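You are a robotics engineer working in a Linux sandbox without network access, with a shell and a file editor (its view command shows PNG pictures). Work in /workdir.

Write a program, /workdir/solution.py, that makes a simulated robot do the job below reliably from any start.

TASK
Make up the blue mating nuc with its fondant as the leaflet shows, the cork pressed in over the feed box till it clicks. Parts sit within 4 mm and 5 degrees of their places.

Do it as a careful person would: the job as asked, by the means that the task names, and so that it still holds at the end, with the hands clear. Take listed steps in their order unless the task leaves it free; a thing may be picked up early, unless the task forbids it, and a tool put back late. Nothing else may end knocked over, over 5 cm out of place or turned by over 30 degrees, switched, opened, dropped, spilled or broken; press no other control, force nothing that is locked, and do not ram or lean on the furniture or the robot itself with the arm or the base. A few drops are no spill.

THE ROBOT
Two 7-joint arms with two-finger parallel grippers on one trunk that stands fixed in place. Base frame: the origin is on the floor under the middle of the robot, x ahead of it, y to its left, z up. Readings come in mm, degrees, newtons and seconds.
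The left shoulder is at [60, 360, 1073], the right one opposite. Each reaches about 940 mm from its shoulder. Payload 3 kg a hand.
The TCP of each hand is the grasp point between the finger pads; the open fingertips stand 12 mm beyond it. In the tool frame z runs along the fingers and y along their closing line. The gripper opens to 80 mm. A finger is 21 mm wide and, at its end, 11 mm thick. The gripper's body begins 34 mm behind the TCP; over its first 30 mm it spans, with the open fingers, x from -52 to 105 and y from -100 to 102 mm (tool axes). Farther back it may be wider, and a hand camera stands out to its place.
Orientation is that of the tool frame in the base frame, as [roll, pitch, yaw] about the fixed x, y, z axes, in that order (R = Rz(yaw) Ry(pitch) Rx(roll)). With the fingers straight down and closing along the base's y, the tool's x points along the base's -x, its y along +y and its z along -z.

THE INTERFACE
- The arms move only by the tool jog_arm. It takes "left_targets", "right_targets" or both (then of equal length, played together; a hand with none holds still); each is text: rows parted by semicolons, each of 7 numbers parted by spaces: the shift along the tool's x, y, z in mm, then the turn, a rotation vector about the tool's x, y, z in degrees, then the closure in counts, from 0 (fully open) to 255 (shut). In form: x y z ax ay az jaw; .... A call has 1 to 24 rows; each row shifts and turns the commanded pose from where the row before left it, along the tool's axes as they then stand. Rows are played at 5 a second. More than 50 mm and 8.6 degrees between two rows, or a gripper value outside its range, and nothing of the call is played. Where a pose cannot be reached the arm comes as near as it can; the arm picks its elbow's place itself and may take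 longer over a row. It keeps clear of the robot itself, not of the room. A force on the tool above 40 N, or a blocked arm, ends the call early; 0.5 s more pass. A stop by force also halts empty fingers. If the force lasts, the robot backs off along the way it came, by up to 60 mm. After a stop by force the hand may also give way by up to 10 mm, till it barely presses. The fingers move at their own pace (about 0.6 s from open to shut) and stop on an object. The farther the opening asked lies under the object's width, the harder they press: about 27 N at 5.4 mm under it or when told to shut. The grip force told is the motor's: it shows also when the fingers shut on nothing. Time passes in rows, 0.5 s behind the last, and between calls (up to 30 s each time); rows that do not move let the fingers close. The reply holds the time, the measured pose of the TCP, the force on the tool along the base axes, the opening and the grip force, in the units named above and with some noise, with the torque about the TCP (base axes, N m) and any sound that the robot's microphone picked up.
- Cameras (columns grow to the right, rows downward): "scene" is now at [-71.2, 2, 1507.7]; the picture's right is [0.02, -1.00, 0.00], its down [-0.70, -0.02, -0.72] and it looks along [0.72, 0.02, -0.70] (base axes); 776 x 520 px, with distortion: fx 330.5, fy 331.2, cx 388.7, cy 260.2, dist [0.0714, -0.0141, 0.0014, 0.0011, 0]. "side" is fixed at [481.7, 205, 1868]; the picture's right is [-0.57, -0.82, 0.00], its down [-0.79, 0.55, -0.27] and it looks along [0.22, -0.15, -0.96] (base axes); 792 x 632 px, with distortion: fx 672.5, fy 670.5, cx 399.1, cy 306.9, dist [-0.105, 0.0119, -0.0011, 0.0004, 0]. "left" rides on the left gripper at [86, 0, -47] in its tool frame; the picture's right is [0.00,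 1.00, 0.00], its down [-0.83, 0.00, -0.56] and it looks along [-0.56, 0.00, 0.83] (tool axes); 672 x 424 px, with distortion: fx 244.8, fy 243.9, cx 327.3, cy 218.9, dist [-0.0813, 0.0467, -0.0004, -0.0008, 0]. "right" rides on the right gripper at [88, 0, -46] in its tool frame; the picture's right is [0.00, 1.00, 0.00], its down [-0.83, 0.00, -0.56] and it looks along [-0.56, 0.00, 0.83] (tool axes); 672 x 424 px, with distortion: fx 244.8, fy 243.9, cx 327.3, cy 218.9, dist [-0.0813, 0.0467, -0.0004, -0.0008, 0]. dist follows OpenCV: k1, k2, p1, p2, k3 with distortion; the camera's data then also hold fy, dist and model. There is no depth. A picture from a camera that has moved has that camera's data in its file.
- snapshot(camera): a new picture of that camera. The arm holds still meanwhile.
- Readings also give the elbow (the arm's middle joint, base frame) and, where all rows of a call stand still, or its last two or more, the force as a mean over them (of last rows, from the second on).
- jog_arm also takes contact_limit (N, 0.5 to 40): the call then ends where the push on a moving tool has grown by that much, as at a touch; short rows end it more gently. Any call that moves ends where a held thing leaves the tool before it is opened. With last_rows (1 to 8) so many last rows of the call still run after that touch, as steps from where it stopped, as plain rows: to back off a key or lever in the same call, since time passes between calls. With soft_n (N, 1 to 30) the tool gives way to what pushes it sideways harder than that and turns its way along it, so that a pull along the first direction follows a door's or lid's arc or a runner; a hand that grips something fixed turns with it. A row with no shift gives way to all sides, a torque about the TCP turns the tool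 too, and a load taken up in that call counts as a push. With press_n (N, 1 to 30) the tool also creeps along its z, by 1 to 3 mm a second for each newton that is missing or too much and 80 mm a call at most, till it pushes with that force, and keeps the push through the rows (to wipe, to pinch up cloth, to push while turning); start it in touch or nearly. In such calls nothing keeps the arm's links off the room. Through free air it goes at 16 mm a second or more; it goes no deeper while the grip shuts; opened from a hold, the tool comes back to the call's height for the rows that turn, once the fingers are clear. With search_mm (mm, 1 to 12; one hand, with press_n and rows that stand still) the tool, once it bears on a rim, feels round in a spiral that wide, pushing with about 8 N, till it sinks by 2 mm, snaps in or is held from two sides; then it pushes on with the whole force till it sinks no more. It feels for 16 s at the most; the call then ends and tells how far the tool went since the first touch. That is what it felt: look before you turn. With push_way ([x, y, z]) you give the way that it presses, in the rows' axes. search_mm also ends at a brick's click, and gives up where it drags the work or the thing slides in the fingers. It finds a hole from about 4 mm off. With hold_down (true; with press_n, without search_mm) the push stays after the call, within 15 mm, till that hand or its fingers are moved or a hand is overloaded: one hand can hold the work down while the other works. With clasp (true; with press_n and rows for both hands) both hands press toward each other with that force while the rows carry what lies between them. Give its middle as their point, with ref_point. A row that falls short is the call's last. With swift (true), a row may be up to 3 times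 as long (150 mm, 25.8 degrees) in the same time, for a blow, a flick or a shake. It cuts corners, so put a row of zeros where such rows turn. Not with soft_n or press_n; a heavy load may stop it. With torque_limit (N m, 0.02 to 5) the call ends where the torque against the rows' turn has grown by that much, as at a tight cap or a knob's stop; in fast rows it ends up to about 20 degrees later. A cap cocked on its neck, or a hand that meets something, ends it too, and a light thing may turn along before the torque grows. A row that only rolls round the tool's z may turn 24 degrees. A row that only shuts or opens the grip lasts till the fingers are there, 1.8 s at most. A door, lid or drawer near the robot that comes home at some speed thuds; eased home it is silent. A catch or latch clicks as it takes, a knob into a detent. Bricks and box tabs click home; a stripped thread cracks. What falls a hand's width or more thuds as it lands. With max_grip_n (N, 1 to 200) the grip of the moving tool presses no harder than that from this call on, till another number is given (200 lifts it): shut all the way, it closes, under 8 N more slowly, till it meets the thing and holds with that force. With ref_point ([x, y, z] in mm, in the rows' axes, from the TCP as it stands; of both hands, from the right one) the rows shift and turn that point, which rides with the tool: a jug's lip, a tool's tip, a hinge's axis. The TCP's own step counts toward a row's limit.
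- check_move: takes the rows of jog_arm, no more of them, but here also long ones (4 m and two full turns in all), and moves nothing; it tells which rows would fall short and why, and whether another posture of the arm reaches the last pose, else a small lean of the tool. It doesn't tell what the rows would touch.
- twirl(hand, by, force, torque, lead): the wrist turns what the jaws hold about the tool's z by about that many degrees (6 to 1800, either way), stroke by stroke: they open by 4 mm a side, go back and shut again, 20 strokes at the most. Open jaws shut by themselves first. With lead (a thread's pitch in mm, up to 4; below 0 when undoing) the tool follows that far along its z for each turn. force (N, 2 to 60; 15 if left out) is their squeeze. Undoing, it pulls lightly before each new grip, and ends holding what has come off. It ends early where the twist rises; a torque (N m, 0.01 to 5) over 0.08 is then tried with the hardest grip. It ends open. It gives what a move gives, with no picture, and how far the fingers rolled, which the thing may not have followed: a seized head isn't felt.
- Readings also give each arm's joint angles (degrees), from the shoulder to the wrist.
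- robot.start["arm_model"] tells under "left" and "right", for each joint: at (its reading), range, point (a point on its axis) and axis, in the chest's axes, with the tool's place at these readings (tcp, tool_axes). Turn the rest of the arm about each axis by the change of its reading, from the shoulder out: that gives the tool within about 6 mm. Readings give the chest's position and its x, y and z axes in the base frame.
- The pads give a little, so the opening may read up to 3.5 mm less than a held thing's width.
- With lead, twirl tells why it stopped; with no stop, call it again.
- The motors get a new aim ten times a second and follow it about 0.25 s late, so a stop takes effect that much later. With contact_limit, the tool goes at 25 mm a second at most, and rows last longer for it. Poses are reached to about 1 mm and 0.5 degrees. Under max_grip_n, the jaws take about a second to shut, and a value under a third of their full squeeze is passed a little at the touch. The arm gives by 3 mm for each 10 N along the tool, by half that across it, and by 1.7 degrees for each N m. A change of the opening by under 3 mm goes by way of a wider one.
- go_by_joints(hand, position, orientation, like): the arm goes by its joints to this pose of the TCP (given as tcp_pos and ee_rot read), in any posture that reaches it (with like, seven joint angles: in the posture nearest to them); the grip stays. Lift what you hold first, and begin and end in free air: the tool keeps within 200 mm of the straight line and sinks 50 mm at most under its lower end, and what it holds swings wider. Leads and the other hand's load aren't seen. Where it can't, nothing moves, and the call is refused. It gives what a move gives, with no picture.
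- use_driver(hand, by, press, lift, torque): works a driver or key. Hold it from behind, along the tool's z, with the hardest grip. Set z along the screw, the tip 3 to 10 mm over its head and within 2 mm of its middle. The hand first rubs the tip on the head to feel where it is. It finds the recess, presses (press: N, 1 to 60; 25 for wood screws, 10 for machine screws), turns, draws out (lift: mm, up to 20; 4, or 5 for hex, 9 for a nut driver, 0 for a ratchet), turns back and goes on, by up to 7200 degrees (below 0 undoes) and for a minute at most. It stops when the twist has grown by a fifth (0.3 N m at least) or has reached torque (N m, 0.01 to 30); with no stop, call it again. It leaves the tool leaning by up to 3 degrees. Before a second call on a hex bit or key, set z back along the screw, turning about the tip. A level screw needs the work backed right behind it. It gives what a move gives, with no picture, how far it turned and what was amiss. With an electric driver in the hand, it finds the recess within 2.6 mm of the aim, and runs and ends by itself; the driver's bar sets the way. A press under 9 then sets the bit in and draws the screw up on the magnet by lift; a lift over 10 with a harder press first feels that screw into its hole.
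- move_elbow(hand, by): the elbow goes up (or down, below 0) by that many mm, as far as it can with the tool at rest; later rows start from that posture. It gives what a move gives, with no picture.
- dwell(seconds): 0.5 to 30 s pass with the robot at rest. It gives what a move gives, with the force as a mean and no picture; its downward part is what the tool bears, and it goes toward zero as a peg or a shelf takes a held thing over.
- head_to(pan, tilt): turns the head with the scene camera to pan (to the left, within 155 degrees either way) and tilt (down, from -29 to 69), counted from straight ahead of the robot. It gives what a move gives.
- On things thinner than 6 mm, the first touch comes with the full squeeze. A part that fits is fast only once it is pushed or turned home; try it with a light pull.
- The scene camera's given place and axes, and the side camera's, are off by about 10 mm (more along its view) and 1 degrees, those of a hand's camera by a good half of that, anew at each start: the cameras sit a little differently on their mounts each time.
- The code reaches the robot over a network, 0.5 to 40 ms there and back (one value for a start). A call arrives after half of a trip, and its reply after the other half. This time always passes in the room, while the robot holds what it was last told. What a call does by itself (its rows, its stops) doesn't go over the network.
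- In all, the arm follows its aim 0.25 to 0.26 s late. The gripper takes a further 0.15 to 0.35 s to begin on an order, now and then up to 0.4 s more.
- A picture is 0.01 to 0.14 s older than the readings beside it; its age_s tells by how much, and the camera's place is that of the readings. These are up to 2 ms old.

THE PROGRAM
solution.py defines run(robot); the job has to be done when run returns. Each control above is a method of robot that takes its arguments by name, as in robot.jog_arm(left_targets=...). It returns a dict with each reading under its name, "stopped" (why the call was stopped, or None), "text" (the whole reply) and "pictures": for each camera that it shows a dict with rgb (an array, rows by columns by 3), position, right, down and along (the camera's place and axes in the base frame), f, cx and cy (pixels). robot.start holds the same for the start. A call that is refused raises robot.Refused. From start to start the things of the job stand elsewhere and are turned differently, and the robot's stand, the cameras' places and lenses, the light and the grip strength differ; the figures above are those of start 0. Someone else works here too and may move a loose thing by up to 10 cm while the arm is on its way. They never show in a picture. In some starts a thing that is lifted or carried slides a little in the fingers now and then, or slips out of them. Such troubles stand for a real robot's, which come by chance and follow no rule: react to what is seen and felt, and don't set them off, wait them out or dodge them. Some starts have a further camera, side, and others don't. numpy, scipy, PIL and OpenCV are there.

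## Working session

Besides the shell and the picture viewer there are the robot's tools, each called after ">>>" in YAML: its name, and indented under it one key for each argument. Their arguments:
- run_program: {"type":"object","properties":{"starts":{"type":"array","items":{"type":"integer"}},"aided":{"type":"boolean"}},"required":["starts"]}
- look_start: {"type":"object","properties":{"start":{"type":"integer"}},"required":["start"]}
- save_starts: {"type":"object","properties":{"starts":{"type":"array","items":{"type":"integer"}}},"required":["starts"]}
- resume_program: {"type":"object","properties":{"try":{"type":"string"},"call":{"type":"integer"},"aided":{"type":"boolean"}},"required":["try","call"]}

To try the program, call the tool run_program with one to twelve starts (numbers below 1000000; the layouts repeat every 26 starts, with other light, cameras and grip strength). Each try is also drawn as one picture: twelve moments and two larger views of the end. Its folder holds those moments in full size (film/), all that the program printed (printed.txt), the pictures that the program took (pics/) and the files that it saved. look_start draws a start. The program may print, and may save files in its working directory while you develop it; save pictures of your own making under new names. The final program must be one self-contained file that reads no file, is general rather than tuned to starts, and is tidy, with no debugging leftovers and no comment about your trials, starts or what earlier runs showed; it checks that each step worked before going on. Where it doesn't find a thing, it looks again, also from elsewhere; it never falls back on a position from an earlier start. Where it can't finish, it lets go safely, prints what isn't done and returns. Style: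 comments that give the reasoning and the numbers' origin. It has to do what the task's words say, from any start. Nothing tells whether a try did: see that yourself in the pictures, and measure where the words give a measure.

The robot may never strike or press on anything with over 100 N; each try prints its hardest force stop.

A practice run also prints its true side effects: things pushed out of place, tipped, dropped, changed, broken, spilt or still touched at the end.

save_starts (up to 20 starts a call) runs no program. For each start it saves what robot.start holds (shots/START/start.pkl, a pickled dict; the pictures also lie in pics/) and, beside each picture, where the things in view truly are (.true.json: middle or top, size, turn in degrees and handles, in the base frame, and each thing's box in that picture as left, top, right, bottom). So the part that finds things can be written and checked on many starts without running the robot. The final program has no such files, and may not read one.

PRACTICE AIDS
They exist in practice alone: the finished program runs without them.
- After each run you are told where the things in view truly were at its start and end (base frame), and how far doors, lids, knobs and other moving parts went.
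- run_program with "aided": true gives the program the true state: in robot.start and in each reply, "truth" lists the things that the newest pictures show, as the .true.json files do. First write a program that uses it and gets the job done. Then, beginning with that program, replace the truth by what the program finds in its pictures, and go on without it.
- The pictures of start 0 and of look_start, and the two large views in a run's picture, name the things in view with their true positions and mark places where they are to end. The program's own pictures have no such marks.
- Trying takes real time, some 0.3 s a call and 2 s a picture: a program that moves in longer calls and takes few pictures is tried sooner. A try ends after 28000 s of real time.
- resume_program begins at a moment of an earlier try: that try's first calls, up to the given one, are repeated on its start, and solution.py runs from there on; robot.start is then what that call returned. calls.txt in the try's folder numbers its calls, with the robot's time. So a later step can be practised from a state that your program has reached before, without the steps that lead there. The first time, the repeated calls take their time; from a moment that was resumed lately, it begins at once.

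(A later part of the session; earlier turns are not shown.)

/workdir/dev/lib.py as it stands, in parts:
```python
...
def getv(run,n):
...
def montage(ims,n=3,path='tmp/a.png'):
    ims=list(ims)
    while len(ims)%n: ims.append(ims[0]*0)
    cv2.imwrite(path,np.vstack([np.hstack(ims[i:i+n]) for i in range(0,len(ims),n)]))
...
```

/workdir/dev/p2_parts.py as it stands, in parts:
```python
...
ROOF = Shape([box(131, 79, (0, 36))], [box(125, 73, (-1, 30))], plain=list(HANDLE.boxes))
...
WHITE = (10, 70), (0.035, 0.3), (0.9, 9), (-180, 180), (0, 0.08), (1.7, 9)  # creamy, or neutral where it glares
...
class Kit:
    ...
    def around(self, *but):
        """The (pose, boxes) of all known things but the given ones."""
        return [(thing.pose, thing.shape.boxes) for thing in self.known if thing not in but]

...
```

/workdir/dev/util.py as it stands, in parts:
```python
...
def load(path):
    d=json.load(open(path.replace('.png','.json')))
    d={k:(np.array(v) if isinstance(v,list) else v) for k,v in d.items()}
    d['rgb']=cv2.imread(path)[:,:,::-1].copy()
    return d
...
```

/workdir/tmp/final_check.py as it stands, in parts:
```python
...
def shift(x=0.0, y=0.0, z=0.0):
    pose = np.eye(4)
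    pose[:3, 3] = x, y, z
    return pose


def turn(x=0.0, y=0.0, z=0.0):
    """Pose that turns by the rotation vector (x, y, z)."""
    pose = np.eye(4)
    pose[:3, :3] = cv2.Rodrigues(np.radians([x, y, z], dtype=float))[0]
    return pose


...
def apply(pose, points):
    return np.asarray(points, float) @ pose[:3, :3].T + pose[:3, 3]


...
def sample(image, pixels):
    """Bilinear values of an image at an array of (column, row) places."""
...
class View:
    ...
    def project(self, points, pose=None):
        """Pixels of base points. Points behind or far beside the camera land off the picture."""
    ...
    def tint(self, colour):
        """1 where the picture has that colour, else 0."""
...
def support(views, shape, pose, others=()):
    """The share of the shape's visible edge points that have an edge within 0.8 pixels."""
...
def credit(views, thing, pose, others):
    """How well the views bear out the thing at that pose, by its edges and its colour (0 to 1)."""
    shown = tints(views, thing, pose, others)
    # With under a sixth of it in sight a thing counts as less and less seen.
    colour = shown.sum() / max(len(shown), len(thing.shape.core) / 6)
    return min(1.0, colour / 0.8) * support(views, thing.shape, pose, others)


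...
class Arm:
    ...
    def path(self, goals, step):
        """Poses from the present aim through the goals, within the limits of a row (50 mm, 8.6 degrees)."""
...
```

View /workdir/tmp/a.png

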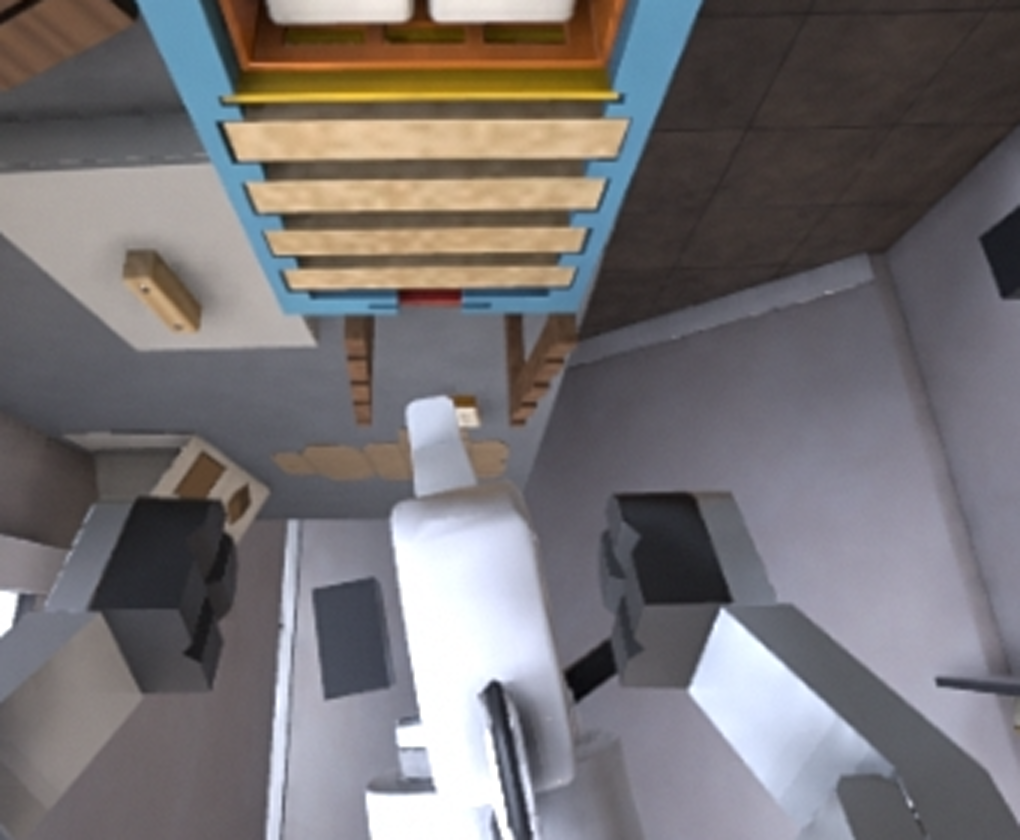

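```bash
cd /workdir && cat > tmp/resurv.py <<'E'
import glob,json,numpy as np,os,sys
for d in sorted(glob.glob(f'/workdir/runs/{sys.argv[1]}_start*')):
    fs=sorted(glob.glob(d+'/pics/*.json'))
    P=[(os.path.basename(f)[:-5],np.array(json.load(open(f))['position'])) for f in fs]
    P=[p for p in P if p[0].endswith(('left','right')) and not p[0].startswith('000')]
    ov=[i for i,(n,p) in enumerate(P) if n.endswith('left') and p[2]>1185 and abs(p[1]-280)<25]
    print(d[-3:],len(P),'pics;',len(ov)-1,'resurveys')
    for i in ov[1:]:
        print('    before:',[(n,np.round(p).astype(int).tolist()) for n,p in P[i-2:i]],'\n     after:',[(n,np.round(p).astype(int).tolist()) for n,p in P[i+2:i+5]])
E
python3 tmp/resurv.py 038; cat runs/038_start*/calls.txt | awk '{print $4}' | sort | uniq -c; ls runs/038_start192/pics | head -5
```

```text
190 110 pics; 1 resurveys
    before: [('358_right', [697, -510, 984]), ('360_right', [698, -510, 853])] 
     after: [('368_right', [575, -511, 984]), ('370_right', [574, -511, 853]), ('377_right', [636, -178, 953])]
191 112 pics; 0 resurveys
192 117 pics; 4 resurveys
    before: [('263_right', [640, -204, 999]), ('267_left', [555, 360, 1036])] 
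     after: [('278_left', [551, 360, 1028]), ('281_left', [699, 278, 1200]), ('285_right', [698, -280, 1202])]
    before: [('274_right', [702, -279, 1200]), ('278_left', [551, 360, 1028])] 
     after: [('288_left', [561, 360, 1042]), ('292_left', [700, 281, 1200]), ('296_right', [698, -279, 1201])]
    before: [('285_right', [698, -280, 1202]), ('288_left', [561, 360, 1042])] 
     after: [('299_left', [702, 416, 1042]), ('302_left', [655, 489, 1041]), ('304_left', [585, 402, 1042])]
    before: [('334_right', [642, -169, 1003]), ('337_left', [578, 450, 1049])] 
     after: [('349_left', [567, 448, 1017]), ('351_left', [567, 446, 932]), ('358_left', [562, 158, 1004])]
193 104 pics; 0 resurveys
194 104 pics; 0 resurveys
195 106 pics; 0 resurveys
196 124 pics; 4 resurveys
    before: [('051_left', [746, 13, 994]), ('053_left', [745, 14, 889])] 
     after: [('064_left', [750, 10, 1002]), ('067_left', [750, 10, 898]), ('075_left', [529, 28, 987])]
    before: [('234_right', [662, -240, 967]), ('235_left', [652, 136, 989])] 
     after: [('241_left', [698, 277, 1200]), ('243_right', [699, -280, 1201]), ('246_left', [698, 277, 1200])]
    before: [('237_left', [696, 281, 1198]), ('239_right', [699, -280, 1202])] 
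     after: [('246_left', [698, 277, 1200]), ('248_right', [699, -280, 1201]), ('251_right', [606, -521, 1043])]
    before: [('241_left', [698, 277, 1200]), ('243_right', [699, -280, 1201])] 
     after: [('251_right', [606, -521, 1043]), ('254_right', [542, -582, 1044]), ('256_right', [494, -482, 1042])]
197 126 pics; 2 resurveys
    before: [('134_right', [701, -125, 1035]), ('136_right', [701, -127, 922])] 
     after: [('151_right', [656, -118, 1042]), ('153_right', [618, -197, 1042]), ('155_right', [539, -118, 1041])]
    before: [('395_right', [517, -356, 984]), ('397_right', [517, -357, 853])] 
     after: [('411_right', [626, -309, 1044]), ('413_right', [586, -388, 1042]), ('415_right', [508, -308, 1041])]
198 110 pics; 1 resurveys
    before: [('334_right', [779, -344, 960]), ('336_right', [779, -342, 851])] 
     after: [('346_right', [854, -376, 950]), ('348_right', [853, -376, 840]), ('357_right', [583, -76, 937])]
199 110 pics; 0 resurveys
200 108 pics; 0 resurveys
201 104 pics; 0 resurveys
   3650 jog_arm
     16 move_elbow
   1335 snapshot
000_left.json
000_left.png
000_right.json
000_right.png
000_scene.json
```

```bash
cd /workdir && cat > tmp/mont.py <<'E'
import sys,cv2,numpy as np,glob
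items=sys.argv[2:]; cols=int(sys.argv[1]); ims=[]
for it in items:
    run,n=it.split(':'); f=glob.glob(f'/workdir/runs/{run}/pics/{n}_*.png')[0]
    a=cv2.imread(f); a=cv2.resize(a,(560,353),interpolation=cv2.INTER_AREA)
    cv2.putText(a,it,(4,16),0,0.55,(0,255,255),2); ims.append(a)
while len(ims)%cols: ims.append(ims[0]*0)
cv2.imwrite('/workdir/tmp/a.png',np.vstack([np.hstack(ims[i:i+cols]) for i in range(0,len(ims),cols)]))
E
ls runs/038_start192/pics | grep png | sed -n '1,200p' | tr '\n' ' ' | sed 's/.png//g' | cut -c1-1500; echo; r=038_start192; python3 tmp/mont.py 3 $r:267 $r:270 $r:278 $r:288 $r:299 $r:307 $r:337 $r:341 $r:349
```

```text
000_left 000_right 000_scene 000_side 004_left 008_right 012_left 015_left 017_left 021_right 024_right 026_right 030_left 033_left 043_left 044_right 050_left 051_right 061_left 062_right 068_left 070_left 079_left 080_right 089_left 090_right 094_right 096_right 107_right 108_left 118_right 119_left 123_left 125_left 135_left 136_right 145_left 146_right 150_right 152_right 160_right 161_left 170_right 171_left 174_right 176_right 185_right 186_left 195_right 196_left 206_right 207_left 209_right 211_right 222_right 223_left 232_right 233_left 234_right 235_left 237_left 239_left 249_left 250_right 262_left 263_right 267_left 270_left 274_right 278_left 281_left 285_right 288_left 292_left 296_right 299_left 302_left 304_left 307_left 310_left 317_left 318_right 333_left 334_right 337_left 341_left 345_right 349_left 351_left 358_left 359_right 367_left 368_right 371_left 373_left 382_left 383_right 397_left 398_right 400_right 402_right 410_right 411_left 419_right 420_left 423_right 425_right 437_right 438_left 447_right 448_left 462_right 463_left 464_right 465_left 467_left 469_left 480_left 481_right 491_left 492_right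 
```

View /workdir/tmp/a.png

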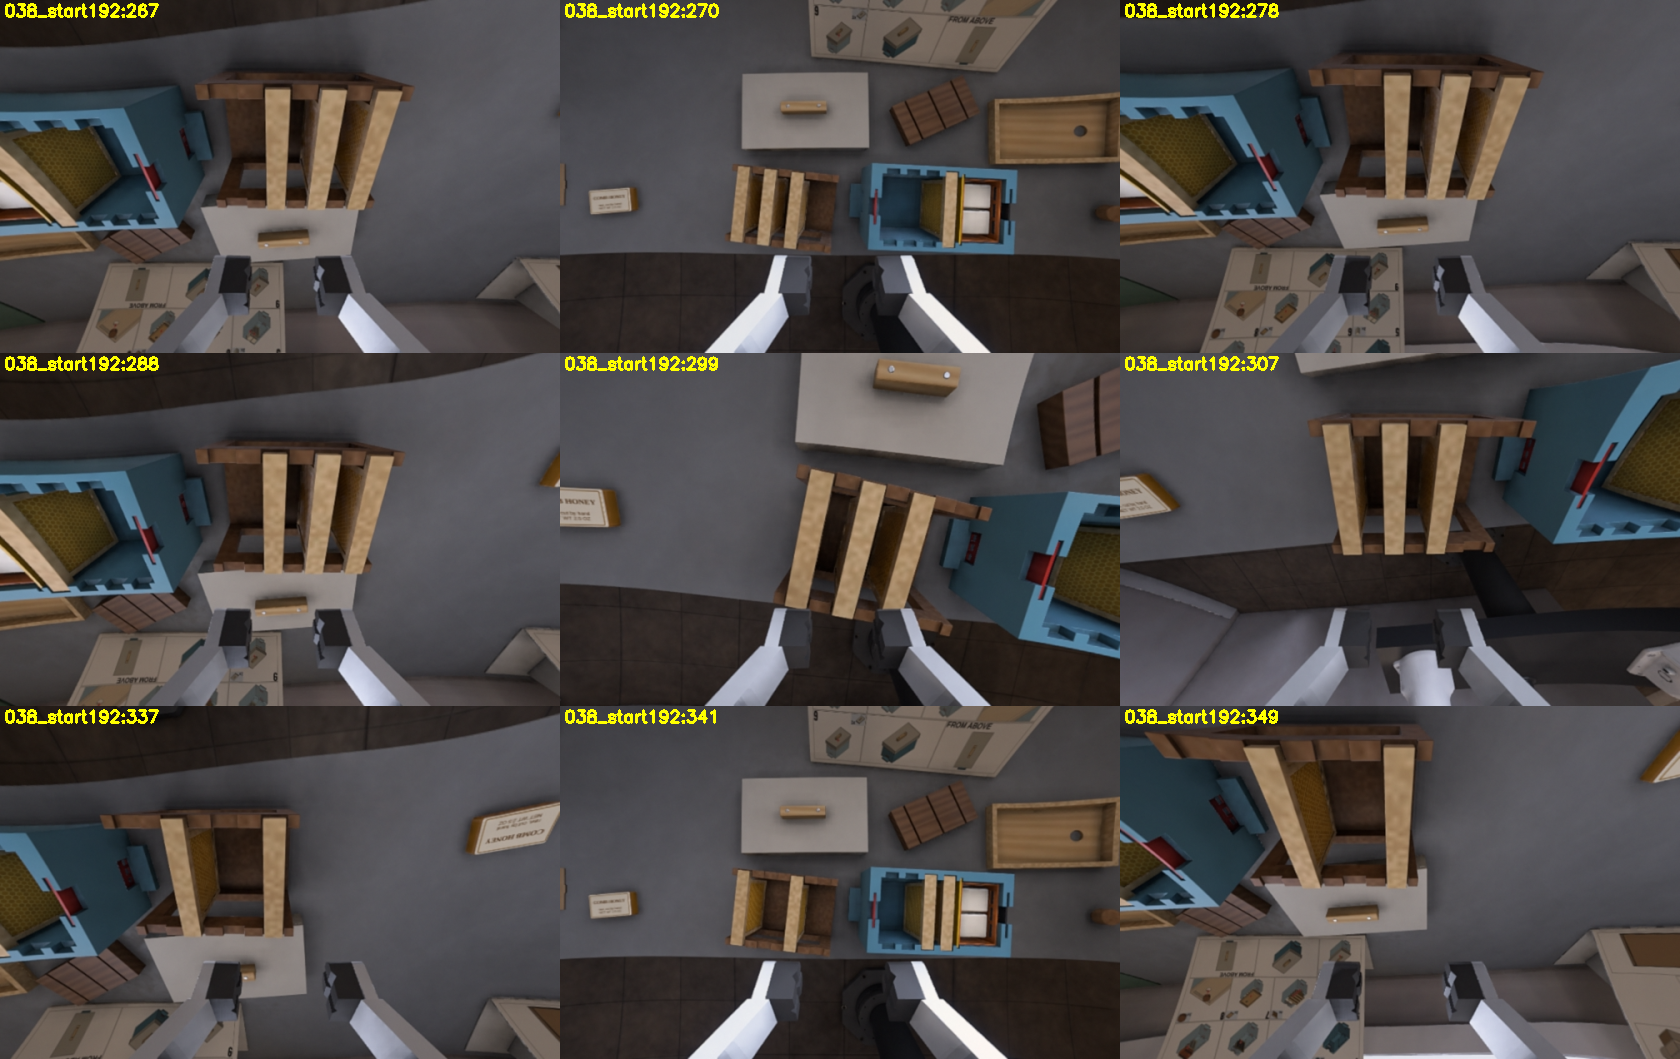

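```bash
cd /workdir && r=038_start196; ls runs/$r/pics | grep png | tr '\n' ' ' | sed 's/.png//g' | cut -c1-1100; echo; python3 tmp/mont.py 3 $r:004 $r:051 $r:053 $r:064 $r:067 $r:008 $r:239 $r:251 $r:256; sed -n '40,60p' runs/$r/calls.txt | tr '\n' ';'
```

```text
000_left 000_right 000_scene 000_side 004_left 008_right 012_left 015_left 017_left 021_right 024_right 026_right 030_left 034_right 037_left 039_right 042_left 044_right 047_left 051_left 053_left 057_left 059_right 064_left 067_left 075_left 076_right 081_left 082_right 091_left 092_right 096_right 098_right 106_right 107_left 120_right 121_left 123_right 125_right 133_right 134_left 140_right 141_left 148_right 149_left 153_right 155_right 164_right 165_left 174_right 175_left 177_right 179_right 186_right 187_left 198_right 199_left 202_right 204_right 212_right 213_left 223_right 224_left 234_right 235_left 237_left 239_right 241_left 243_right 246_left 248_right 251_right 254_right 256_right 258_right 260_right 268_right 269_left 283_right 284_left 285_right 286_left 288_left 290_left 300_left 301_right 309_left 310_right 313_left 316_left 325_left 326_right 337_left 338_right 340_left 342_left 350_left 351_right 359_left 360_right 362_left 364_left 372_left 373_right 380_left 381_right 383_right 385_right 392_right 393_left 400_right 401_left 403_right 405_right 415_right 416_

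40 107.2 s jog_arm;41 107.2 s snapshot;42 113.0 s jog_arm;43 114.5 s jog_arm;44 114.6 s snapshot;45 116.8 s jog_arm;46 116.9 s snapshot;47 130.8 s jog_arm;48 136.4 s jog_arm;49 137.6 s jog_arm;50 137.6 s snapshot;51 139.6 s jog_arm;52 139.6 s snapshot;53 142.2 s jog_arm;54 143.3 s jog_arm;55 144.7 s jog_arm;56 146.0 s jog_arm;57 148.8 s jog_arm;58 152.2 s jog_arm;59 152.2 s snapshot;60 152.2 s snapshot;
```

View /workdir/tmp/a.png

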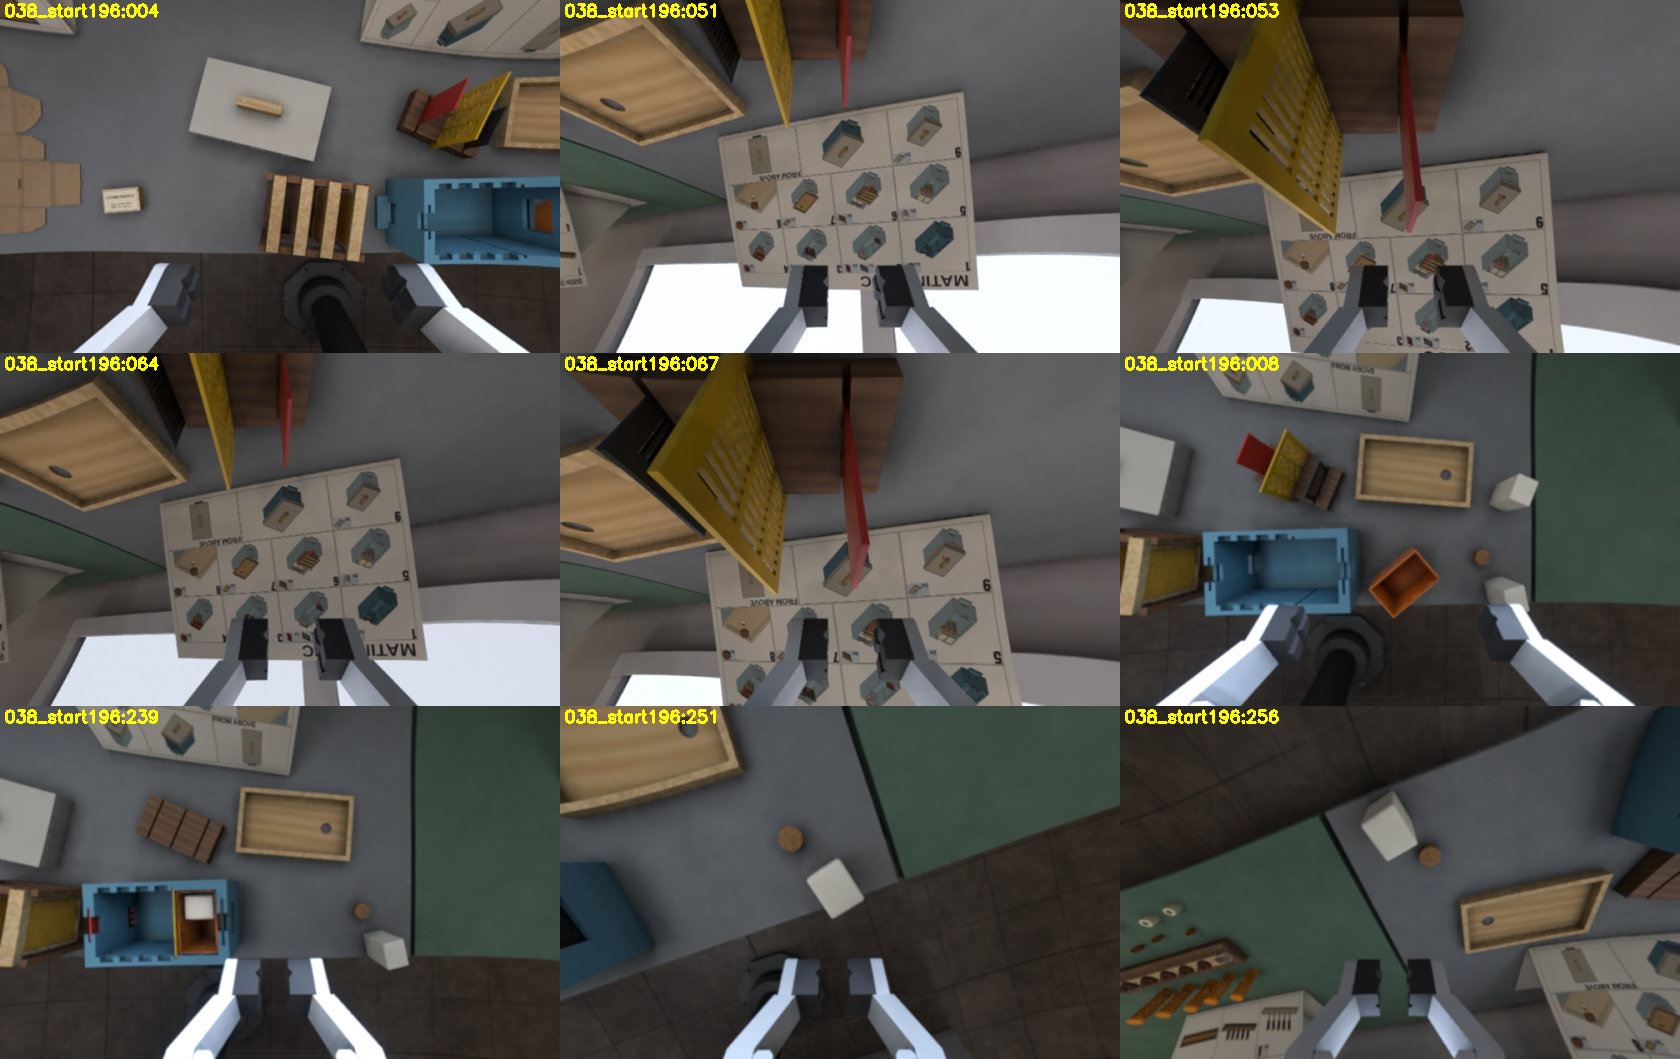

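```bash
cd /workdir && for s in 190 197 198; do ls runs/038_start$s/pics | grep png | sed 's/.png//g' | awk -F_ -v s=$s '(s==190&&$1>350&&$1<385)||(s==197&&(($1>128&&$1<200)||($1>390&&$1<450)))||(s==198&&$1>330&&$1<380)' | tr '\n' ' '; echo; done; a=038_start190; b=038_start197; c=038_start198; python3 tmp/mont.py 3 $a:358 $a:360 $a:370 $c:334 $c:336 $c:348 $b:136 $b:151 $b:155 $b:397 $b:411 $b:415
```

```text
355_right 356_left 358_right 360_right 364_left 366_right 368_right 370_right 377_right 378_left 
129_left 130_right 134_right 136_right 145_left 147_right 151_right 153_right 155_right 159_left 161_left 169_left 170_right 179_left 180_right 183_right 185_right 193_right 194_left 392_right 393_left 395_right 397_right 405_left 407_right 411_right 413_right 415_right 417_right 419_right 429_right 430_left 442_left 443_right 449_left 
331_left 332_right 334_right 336_right 340_left 344_right 346_right 348_right 357_right 358_left 364_right 365_left 367_right 369_right 376_right 377_left 
```

View /workdir/tmp/a.png

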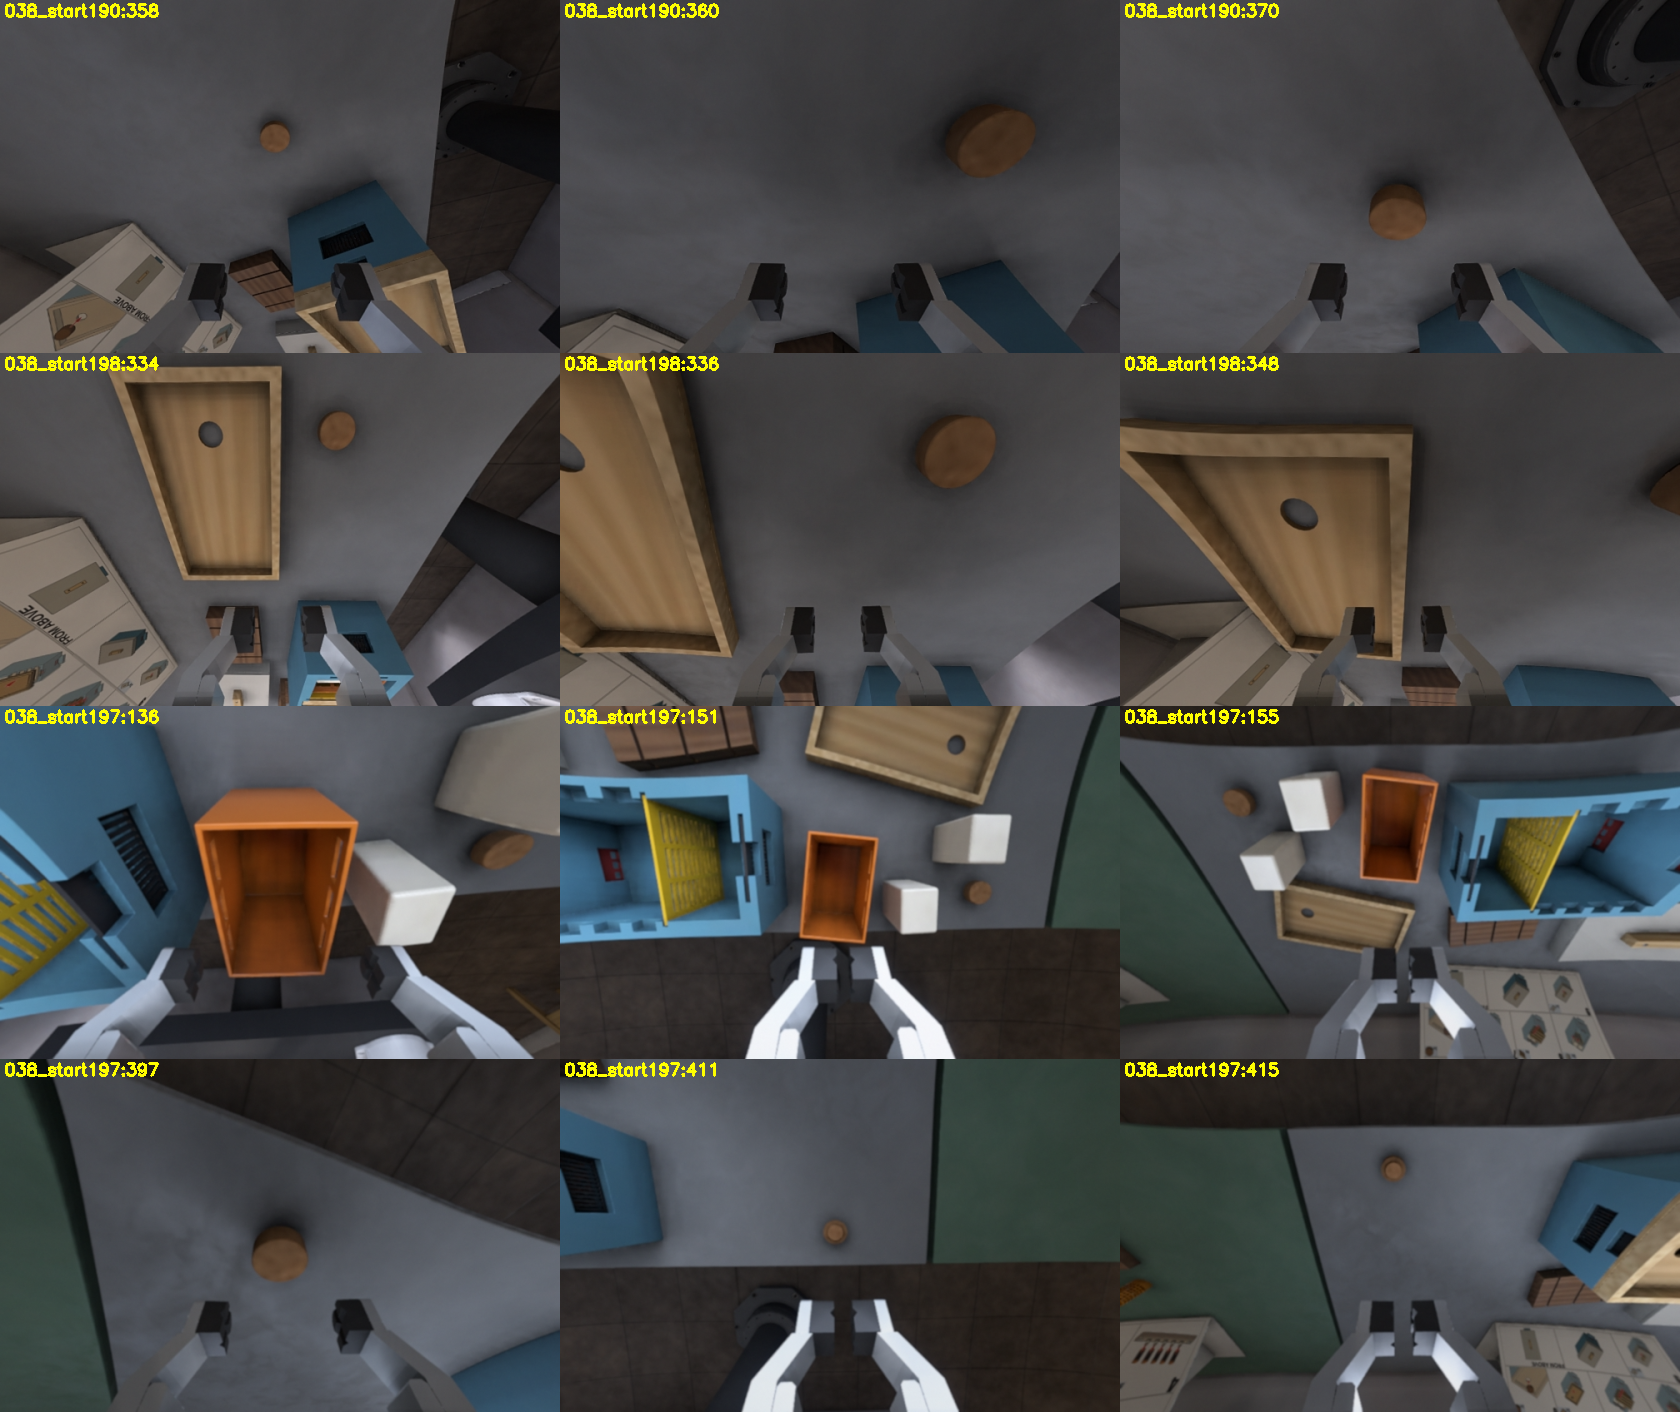

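```bash
cd /workdir && cat dev/b.sh dev/x_dev.py dev/tr.sh; grep -n "# dev$" dev/p5_find.py dev/p6_plan.py dev/p7_job.py | cut -c1-190; bash dev/b.sh; wc -l solution.py
```

```text
#!/bin/bash
cd /workdir; python3 dev/build.py p1_geom p2_parts p3_vision p4_robot p5_find p5b_fallen p6_plan ${1:-p7_job} x_dev && python3 -c "import solution; solution.Kit()"
import pickle, time
np.set_printoptions(suppress=True, linewidth=200, precision=1)
_N = [0, 0]
FIRST = 0
def log(*a):
    with open('log.txt', 'a') as f: print(*a, file=f)
def show(tag, views, kit, thing):
    _N[0] += 1
    D = []
    for v in views:
        d = dict(v.__dict__); d['rgb'] = v.rgb.astype(np.uint8); d['maps'] = {}; d['camera'] = dict(v.camera.__dict__); D.append(d)
    ix = lambda t: None if t is None else kit.things.index(t)
    pickle.dump((D, [t.pose for t in kit.things], ix(thing), [ix(t.base) for t in kit.things]), open('v%03d_%s.pkl' % (_N[0], tag), 'wb'))
    log("   [v%d]" % _N[0])
def heard(r, arguments):
    _N[1] += 1
    odd = [l[:170] for l in r["text"].splitlines() if not l.startswith(("time", "left_", "right_", "chest", "head", "stopped", "hardest", "stops so")) and "joints allow" not in l]
    if odd:
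        log("  HEARD", r["time"], odd, r.get("heard"))
def guarded(f):
    import traceback
    try:
        f()
    except Exception as e:
        log(traceback.format_exc()[-700:]); print("CRASH", repr(e))
#!/bin/bash
for f in /workdir/runs/$1_*/log.txt; do o=$(grep "TROUBLE\|HEARD\|fallen\|taker\|untwist\|short\|unsure\|relay\|Traceback" $f | grep -v "heard: \(a \)\?\(click\|snap\)" | sed 's/array//g; s/  */ /g' | cut -c1-130 | head -${2:-14}); [ -n "$o" ] && echo "== $f" && echo "$o"; done; date
dev/p5_find.py:86:    log("  see", thing.name, six_of(inverse(thing.pose) @ pose)[[0, 1, 5]], round(worth, 2))  # dev
dev/p5_find.py:102:            log("  shifted?", thing.name, six_of(inverse(thing.pose) @ pose)[:3], round(here, 2), round(there, 2))  # dev
dev/p5_find.py:136:    log("  fits", np.array([100 * fit[1] for fit in fits]).astype(int))  # dev
dev/p5_find.py:149:        log(" held", six_of(inverse(guess) @ pose), round(credit(views, thing, pose, others), 2))  # dev
dev/p5_find.py:162:    log(" held", six_of(inverse(pads) @ pose @ inverse(guess) @ pads), round(worth, 2))  # dev
dev/p7_job.py:88:            log("  at", arm.side, self.rig.last["time"], arm.coordinates(goal).round(), np.round(arm.reading("joint angles")))  # dev
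dev/p7_job.py:93:            log("  short", off, arm.reading("joint angles"))  # dev
dev/p7_job.py:146:            log("nuc", pose is not None and six_of(pose), round(worth, 2))  # dev
dev/p7_job.py:150:                log("cal", six_of(pose), [six_of(a.camera.error) for a in self.rig.arms], min(support([v], NUC, pose) for v in close))  # dev
dev/p7_job.py:169:        show("stock", self.survey, kit, kit.nuc)  # dev
dev/p7_job.py:178:        log("  found", thing.name, pose is not None and six_of(pose)[[0, 1, 5]], round(worth, 2))  # dev
dev/p7_job.py:207:            log("  fallen", thing.pose is not None and (apply(thing.pose, thing.shape.middle), thing.pose[2, :3] * 100), round(worth, 2))  # dev
dev/p7_job.py:217:                    show("fallen", views, kit, thing)  # dev
dev/p7_job.py:243:        show("take", [view], kit, thing)  # dev
dev/p7_job.py:281:        log(" grip", arm.width, plan.grip.width, arm.reading("grasp_force"), arm.reading("ft_force"))  # dev
dev/p7_job.py:288:        log(" plan", arm.side, arm.coordinates(self.stance(thing) @ plan.grip.take), "open", plan.opening, "price", round(plan.price, 1))  # dev
dev/p7_job.py:310:            log(" taker", arm.side, arm.coordinates(pose @ taker.grip.take), "price", round(taker.price, 1))  # dev
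dev/p7_job.py:318:                thing.pose = pose; show("pass", views, kit, thing); thing.pose = None  # dev
dev/p7_job.py:332:        log(" slide", arm.side, six_of(inverse(thing.pose) @ goal)[[0, 1, 5]], arm.coordinates(thing.pose @ press.take))  # dev
dev/p7_job.py:374:                log(" relay", six_of(place))  # dev
dev/p7_job.py:437:        show("hold", views, kit, thing)  # dev
dev/p7_job.py:462:        log("  down", round(last, 1), apply(inverse(step.entry), (arm.pose @ plan.hold)[:3, 3]), arm.reading("ft_force"), arm.width)  # dev
dev/p7_job.py:498:        log("  pressed", round(arm.pose[2, 3] - touch[2, 3], 1), arm.reading("ft_force"), self.rig.clicks)  # dev
dev/p7_job.py:516:            log("  unsure", round(worth, 2))  # dev
dev/p7_job.py:520:        log(" placed", six_of(inverse(step.goal @ shift(*thing.shape.middle)) @ pose @ shift(*thing.shape.middle)), round(worth, 2))  # dev
dev/p7_job.py:521:        show("done", views, kit, thing)  # dev
dev/p7_job.py:616:                log("TROUBLE", thing.name, trouble, "t", self.rig.last["time"])  # dev
dev/p7_job.py:647:            log("STEP", step.thing.name, "t", self.rig.last["time"])  # dev
dev/p7_job.py:669:    guarded(Job(robot).run)  # dev
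2171 solution.py
```

>>> run_program:
  starts: [192,196]
  aided: false

```text
start 192: the program ran to its end; ended at 1039 s after 543 calls; force stops 0; side effects: none; picture: runs/039_start192/film.png
truly, at the start (base frame, mm): mating nuc middle [655.0, 115.0, 800.0], turned -93.0 degrees; comb frame middle [661.0, 439.0, 811.0], turned -96.0 degrees; comb frame middle [656.0, 394.0, 811.0], turned -96.0 degrees; comb frame middle [651.0, 350.0, 811.0], turned -96.0 degrees; comb frame middle [647.0, 305.0, 811.0], turned -96.0 degrees; entrance gate middle [832.0, 116.0, 801.0], turned -65.0 degrees; queen excluder middle [855.0, 66.0, 799.0], turned -65.0 degrees; vent screen middle [879.0, 16.0, 780.0], turned -65.0 degrees; feed box middle [634.0, -163.0, 790.0], turned -89.0 degrees; fondant block middle [768.0, -366.0, 783.0], turned 121.0 degrees; fondant block middle [591.0, -379.0, 783.0], turned 17.0 degrees; inner cover middle [814.0, -190.0, 750.0], turned -89.0 degrees; nuc roof middle [847.0, 344.0, 769.0], turned -89.0 degrees; cork middle [636.0, -305.0, 750.0], turned 47.0 degrees; frame stand middle [654.0, 372.0, 796.0], turned -96.0 degrees
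truly, at the end (base frame, mm): mating nuc middle [657.0, 115.0, 800.0], turned -92.0 degrees; comb frame middle [658.0, 124.0, 812.0], turned 88.0 degrees; comb frame middle [660.0, 190.0, 812.0], turned -92.0 degrees; comb frame middle [659.0, 157.0, 812.0], turned -92.0 degrees; comb frame middle [655.0, 91.0, 812.0], turned -92.0 degrees; entrance gate middle [661.0, 216.0, 803.0], turned 88.0 degrees; queen excluder middle [656.0, 71.0, 805.0], turned 88.0 degrees; vent screen middle [653.0, -11.0, 824.0], turned -92.0 degrees; feed box middle [655.0, 32.0, 802.0], turned -92.0 degrees; fondant block middle [678.0, 34.0, 799.0], turned -92.0 degrees; inner cover middle [657.0, 104.0, 870.0], turned -92.0 degrees; nuc roof middle [847.0, 344.0, 769.0], turned -89.0 degrees; cork middle [655.0, 34.0, 869.0], turned 114.0 degrees; comb honey pack middle [655.0, 770.0, 749.0], turned -85.0 degrees; brown gift box right inner wall middle [690.0, 903.0, 741.0], turned to -0.0 degrees (shut 90.0, open 0.0); frame stand middle [654.0, 372.0, 796.0], turned -96.0 degrees
truly, parts that move: brown gift box right inner wall turns from 90 (shut) to 0 (open) degrees: -0 at the start, -0 to -0 on the way, -0 at the end
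Stopped: the roof has fallen and is not to be seen.
Not in place: roof.

start 196: the program ran to its end; ended at 707 s after 416 calls; force stops 0; side effects: none; picture: runs/039_start196/film.png
truly, at the start (base frame, mm): mating nuc middle [633.0, -73.0, 800.0], turned -89.0 degrees; comb frame middle [644.0, 283.0, 811.0], turned -97.0 degrees; comb frame middle [639.0, 238.0, 811.0], turned -97.0 degrees; comb frame middle [634.0, 194.0, 811.0], turned -97.0 degrees; comb frame middle [629.0, 149.0, 811.0], turned -97.0 degrees; entrance gate middle [845.0, -27.0, 801.0], turned -113.0 degrees; queen excluder middle [823.0, -78.0, 799.0], turned -113.0 degrees; vent screen middle [802.0, -130.0, 780.0], turned -113.0 degrees; feed box middle [609.0, -301.0, 790.0], turned -140.0 degrees; fondant block middle [570.0, -512.0, 783.0], turned 13.0 degrees; fondant block middle [778.0, -526.0, 783.0], turned 157.0 degrees; inner cover middle [833.0, -330.0, 750.0], turned -94.0 degrees; nuc roof middle [846.0, 315.0, 769.0], turned 76.0 degrees; cork middle [644.0, -476.0, 750.0], turned 81.0 degrees; frame stand middle [637.0, 216.0, 796.0], turned -97.0 degrees; slotted block middle [822.0, -80.0, 753.0], turned -113.0 degrees
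truly, at the end (base frame, mm): mating nuc middle [633.0, -73.0, 800.0], turned -88.0 degrees; comb frame middle [634.0, -97.0, 812.0], turned 92.0 degrees; comb frame middle [633.0, -64.0, 812.0], turned 92.0 degrees; comb frame middle [632.0, -31.0, 812.0], turned 92.0 degrees; comb frame middle [631.0, 2.0, 812.0], turned 92.0 degrees; entrance gate middle [629.0, 29.0, 803.0], turned -88.0 degrees; queen excluder middle [634.0, -117.0, 805.0], turned -88.0 degrees; vent screen middle [638.0, -199.0, 824.0], turned -89.0 degrees; feed box middle [635.0, -154.0, 802.0], turned 91.0 degrees; fondant block middle [612.0, -155.0, 799.0], turned 92.0 degrees; fondant block middle [660.0, -154.0, 799.0], turned -88.0 degrees; inner cover middle [632.0, -86.0, 870.0], turned -88.0 degrees; nuc roof middle [632.0, -85.0, 880.0], turned 92.0 degrees; cork middle [635.0, -156.0, 869.0], turned -107.0 degrees; comb honey pack middle [655.0, 620.0, 749.0], turned -85.0 degrees; brown gift box right inner wall middle [690.0, 753.0, 741.0], turned to -0.0 degrees (shut 90.0, open 0.0)
truly, parts that move: brown gift box right inner wall turns from 90 (shut) to 0 (open) degrees: -0 at the start, -0 to -0 on the way, -0 at the end
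The nuc is made up.
```

```bash
cd /workdir && cp bak/final_038.py solution.py; grep -v "^  at \|HEARD.*click" runs/039_start192/log.txt | sed 's/array//g; s/  */ /g' | cut -c1-150 | awk '/STEP roof/{p=1} p' | grep -v "^ \[v" | head -150; echo ======; bash dev/tr.sh 039 30
```

```text
STEP roof t 735.2
 found roof False 0.0
 elbow [ 64. -6. -37. 139. -34. 27. -126.]
 elbow [ 64. -6. -37. 139. -34. 27. -126.]
 found roof False 0.0
 found roof [1027.8 167.8 62.8] 0.11
 found roof [ 996.2 -721.7 40. ] 0.01
 found roof False 0.0
 found roof False 0.0
 found roof False 0.0
 found roof [900.7 255.1 0.5] 0.36
TROUBLE roof the roof is not to be seen t 774.6
 found nuc [656.8 103.7 -91.9] 0.83
 found roof [1031.1 44.1 85.4] 0.19
 found frame stand [654.1 372.2 84. ] 0.68
 found slotted block [855.7 66. 115.2] 0.96
 found roof False 0.0
 found roof False 0.0
 found roof [1020.4 174.7 69.5] 0.15
 found roof [1023.4 -20.2 50. ] 0.06
 found roof False 0.0
 found roof False 0.0
 found roof False 0.0
 found roof [999.4 62.2 103.5] 0.19
TROUBLE roof the roof is not to be seen t 811.6
 found nuc [656.5 103.6 -91.7] 0.82
 found roof [1031.4 44.1 85.6] 0.22
 found frame stand [654. 372.3 84.1] 0.63
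 found slotted block [855.8 66.2 115.1] 0.95
 found roof False 0.0
 found roof False 0.0
 found roof [1019.7 175.7 69.8] 0.16
 found roof [1025.1 -21.6 49.1] 0.08
 found roof False 0.0
 found roof False 0.0
 found roof False 0.0
 found roof [900.3 262.5 0.5] 0.38
TROUBLE roof the roof is not to be seen t 849.0
 found nuc [656.9 103.6 -91.8] 0.75
 found frame stand [654.2 372.7 84.2] 0.7
 found slotted block [856. 66. 115.1] 0.95
 fallen (([945.9, 18.9, 828. ]), ([-0.5, 88. , 47.5])) 0.39
 fallen (([934.8, 39.9, 843.4]), ([17.1, 85.6, 48.9])) 0.21
 fits [1 2 2 3]
 fallen (([969.4, 104.7, 857.5]), ([-4.1, 99.9, -3.1])) 0.23
 fits [2 3 3 3]
 fallen (([950.9, 53.1, 852. ]), ([ -2.8, -98.6, 16.7])) 0.17
 fits [2 3 3 4]
 fallen (([965.5, 90.4, 848.8]), ([ 2.6, -99.9, 2.7])) 0.15
 fits [2 2 2 3]
======
== /workdir/runs/039_start192/log.txt
TROUBLE queen excluder the roof is not where it was t 148.1
TROUBLE inner cover the part slipped out t 601.2
 fallen (([ 687.9, -148.7, 751.2]), ([ 0.4, -0. , 100. ])) 1.0
 fallen (([ 688. , -149.1, 750.7]), ([ 0.4, 0. , 100. ])) 0.99
TROUBLE roof the roof is not to be seen t 774.6
TROUBLE roof the roof is not to be seen t 811.6
TROUBLE roof the roof is not to be seen t 849.0
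 fallen (([945.9, 18.9, 828. ]), ([-0.5, 88. , 47.5])) 0.39
 fallen (([934.8, 39.9, 843.4]), ([17.1, 85.6, 48.9])) 0.21
 fallen (([969.4, 104.7, 857.5]), ([-4.1, 99.9, -3.1])) 0.23
 fallen (([950.9, 53.1, 852. ]), ([ -2.8, -98.6, 16.7])) 0.17
 fallen (([965.5, 90.4, 848.8]), ([ 2.6, -99.9, 2.7])) 0.15
== /workdir/runs/039_start196/log.txt
TROUBLE fondant block no hand gets at the fondant block t 303.6
TROUBLE fondant block no hand gets at the fondant block t 312.9
TROUBLE fondant block no hand gets at the fondant block t 322.7
 fallen (([ 569.3, -509.6, 784.6]), ([ -1. , -1.1, 100. ])) 0.89
 fallen (([ 569.6, -511.8, 782. ]), ([ -0.6, 1. , 100. ])) 0.66
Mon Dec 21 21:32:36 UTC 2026
```

```bash
cd /workdir && cat dev/lib.py; grep -v "^  at " runs/039_start192/log.txt | sed 's/array//g; s/  */ /g' | cut -c1-150 | head -30
```

```text
# usage: v.py run_dir n [n...]  -> tmp/a.png with overlays
exec(open('dev/t_load.py').read())
for f in ['p1_geom','p2_parts','p3_vision','p4_robot','p5_find','p5b_fallen','p6_plan']: exec(open(f'dev/{f}.py').read())
def getv(run,n):
    D,P,k,*B=pickle.load(open((glob.glob(f'runs/{run}*/v{int(n):03d}_*.pkl')+glob.glob(f'runs/{run}*/v{int(n):02d}_*.pkl'))[0],'rb'));V=[]
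    for d in D:
        v=View.__new__(View);v.__dict__.update(d);v.rgb=v.rgb.astype(np.float32);c=Camera();c.__dict__.update(d['camera']);v.camera=c;V.append(v)
    kit=Kit()
    if int(run[:3])<=20: kit.things[10],kit.things[11]=kit.things[11],kit.things[10]
    for t,p in zip(kit.things,P): t.pose=p
    if B:
        for t,b in zip(kit.things,B[0]): t.base=None if b is None else kit.things[b]
    th=kit.things[k]
    if int(run[:3])<=20: kit.things[10],kit.things[11]=kit.things[11],kit.things[10]
    return V,kit,th
def overlay(v,kit,th,s=1):
    im=cv2.resize(np.clip(v.rgb*95/v.camera.grey,0,255).astype(np.uint8)[:,:,::-1],None,fx=s,fy=s,interpolation=cv2.INTER_CUBIC).copy()
    for t,col in ((kit.nuc,(0,255,255)),(th,(0,255,0))):
        if t.pose is None: continue
        idx=v.outline(t.shape,t.pose,kit.around(t))
        for u in v.project(apply(t.pose,t.shape.points[idx])): cv2.circle(im,tuple(np.round(((u+.5)*s-.5)*16).astype(int)),int(8*s**.5),col,-1,cv2.LINE_AA,4)
    return im
def crop(v,kit,th,s=5,w=60,dots=True):
    c=v.project(apply(th.pose,th.shape.middle)).astype(int)
    im=overlay(v,kit,th,s) if dots else cv2.resize(np.clip(v.rgb*95/v.camera.grey,0,255).astype(np.uint8)[:,:,::-1],None,fx=s,fy=s,interpolation=cv2.INTER_CUBIC)
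    im=cv2.copyMakeBorder(im,w*s,w*s,w*s,w*s,0)
    return im[c[1]*s:(c[1]+2*w)*s,c[0]*s:(c[0]+2*w)*s]
def montage(ims,n=3,path='tmp/a.png'):
    ims=list(ims)
    while len(ims)%n: ims.append(ims[0]*0)
    cv2.imwrite(path,np.vstack([np.hstack(ims[i:i+n]) for i in range(0,len(ims),n)]))
log=lambda *a: None
nuc [657. 97.9 740. -0. -0. -93.1] 0.57
cal [654.8 103.4 740. -0. -0. -92.6] [([-4.5, 2.9, 9.3, 0.1, 0.1, -0.2]), ([ 3.5, 8. , 2.9, -0.6, 0.2, 0.6])] 0.8932874354561101
 found nuc [654.7 103.3 -92.7] 0.89
 found roof [1025. 43.4 82.4] 0.25
 found inner cover [ 813.8 -188.9 -89.2] 0.86
 found comb frame [646.9 304.7 83.7] 0.89
 found comb frame [661.2 439.2 83.9] 0.86
 found comb frame [651.8 349.9 84. ] 0.8
 found comb frame [656.7 394.5 83.9] 0.74
 found frame stand [654.3 372.9 84.3] 1.38
 found feed box [ 634.3 -163.1 90.4] 0.87
 found queen excluder [855.5 66.4 115.1] 0.8
 found entrance gate [832.3 115.4 115.3] 0.8
 found slotted block [856.3 65.1 115.1] 1.18
 found vent screen [879.6 15.7 115.2] 0.77
 found fondant block [ 767.4 -365.5 121.6] 1.0
 found fondant block [ 591.3 -377.9 17.2] 0.93
 found cork [ 635.6 -303.8 20. ] 0.98
 [v1]
 found roof False 0.0
 found roof False 0.0
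 found roof [1019.1 208.3 111.9] 0.04
 found roof [1020.6 -18.1 55.8] 0.06
 found roof False 0.0
 found roof False 0.0
 found roof False 0.0
 found roof [900.4 286.3 0.6] 0.53
STEP entrance gate t 95.2
 plan left [ 828.7 113.3 847.4 -0. 20. -154.9] open 19 price 6.0
 [v2]
```

```bash
cd /workdir && export OMP_NUM_THREADS=1 && cat dev/t_load.py && python3 - <<'E'
exec(open('dev/lib.py').read())
V,kit,th=getv('039_start192',1)
kit.roof.pose=shift(847,344,740)@turn(z=-89)
v=V[0]
print(v.camera.grey, V[1].camera.grey)
hsv=cv2.cvtColor(cv2.GaussianBlur(v.rgb,(0,0),0.7)/v.camera.grey,cv2.COLOR_RGB2HSV)
top=apply(kit.roof.pose,[[x,y,36] for x in(-110,-60,0,60,110) for y in(-55,55)])
np.set_printoptions(precision=3,suppress=True)
print(sample(hsv,v.project(top)))
t=cv2.cvtColor((v.tint(WHITE)*255).astype(np.uint8),cv2.COLOR_GRAY2BGR)
print('credit',credit([v],kit.roof,kit.roof.pose,kit.around(kit.roof)),'support',support([v],ROOF,kit.roof.pose,kit.around(kit.roof)))
montage([v.rgb.astype(np.uint8)[:,:,::-1].copy(),t],2)
E
```

```text
import sys,time;sys.path.insert(0,'dev')
from util import *
def loadviews(path):
    L=pickle.load(open(path,'rb'));V=[]
    for d in L:
        v=View.__new__(View);v.__dict__.update(d);v.rgb=v.rgb.astype(np.float32);v.maps={};V.append(v)
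    return V
def truepose(t):
    T=shift(t['centre'][0],t['centre'][1],t['foot_top_z'][0])@turn(z=t['yaw'])
    if t['name']=='mating nuc': T=T@shift(12)
    if t['size'][0]==3: T=T@shift(0,0,t['size'][2]/2)@turn(y=-2)@shift(0,0,-t['size'][2]/2)
    return T
[128.6  120.56 116.55] [79.97 77.67 78.1 ]
[[201.828   0.015   1.14 ]
 [220.298   0.024   1.077]
 [187.629   0.007   1.148]
 [190.567   0.01    1.068]
 [152.583   0.005   1.12 ]
 [104.354   0.004   1.069]
 [210.441   0.005   1.132]
 [ 72.208   0.008   1.057]
 [155.016   0.012   1.13 ]
 [142.544   0.005   1.059]]
credit 0.032939190170853526 support 0.7905405405405406
```

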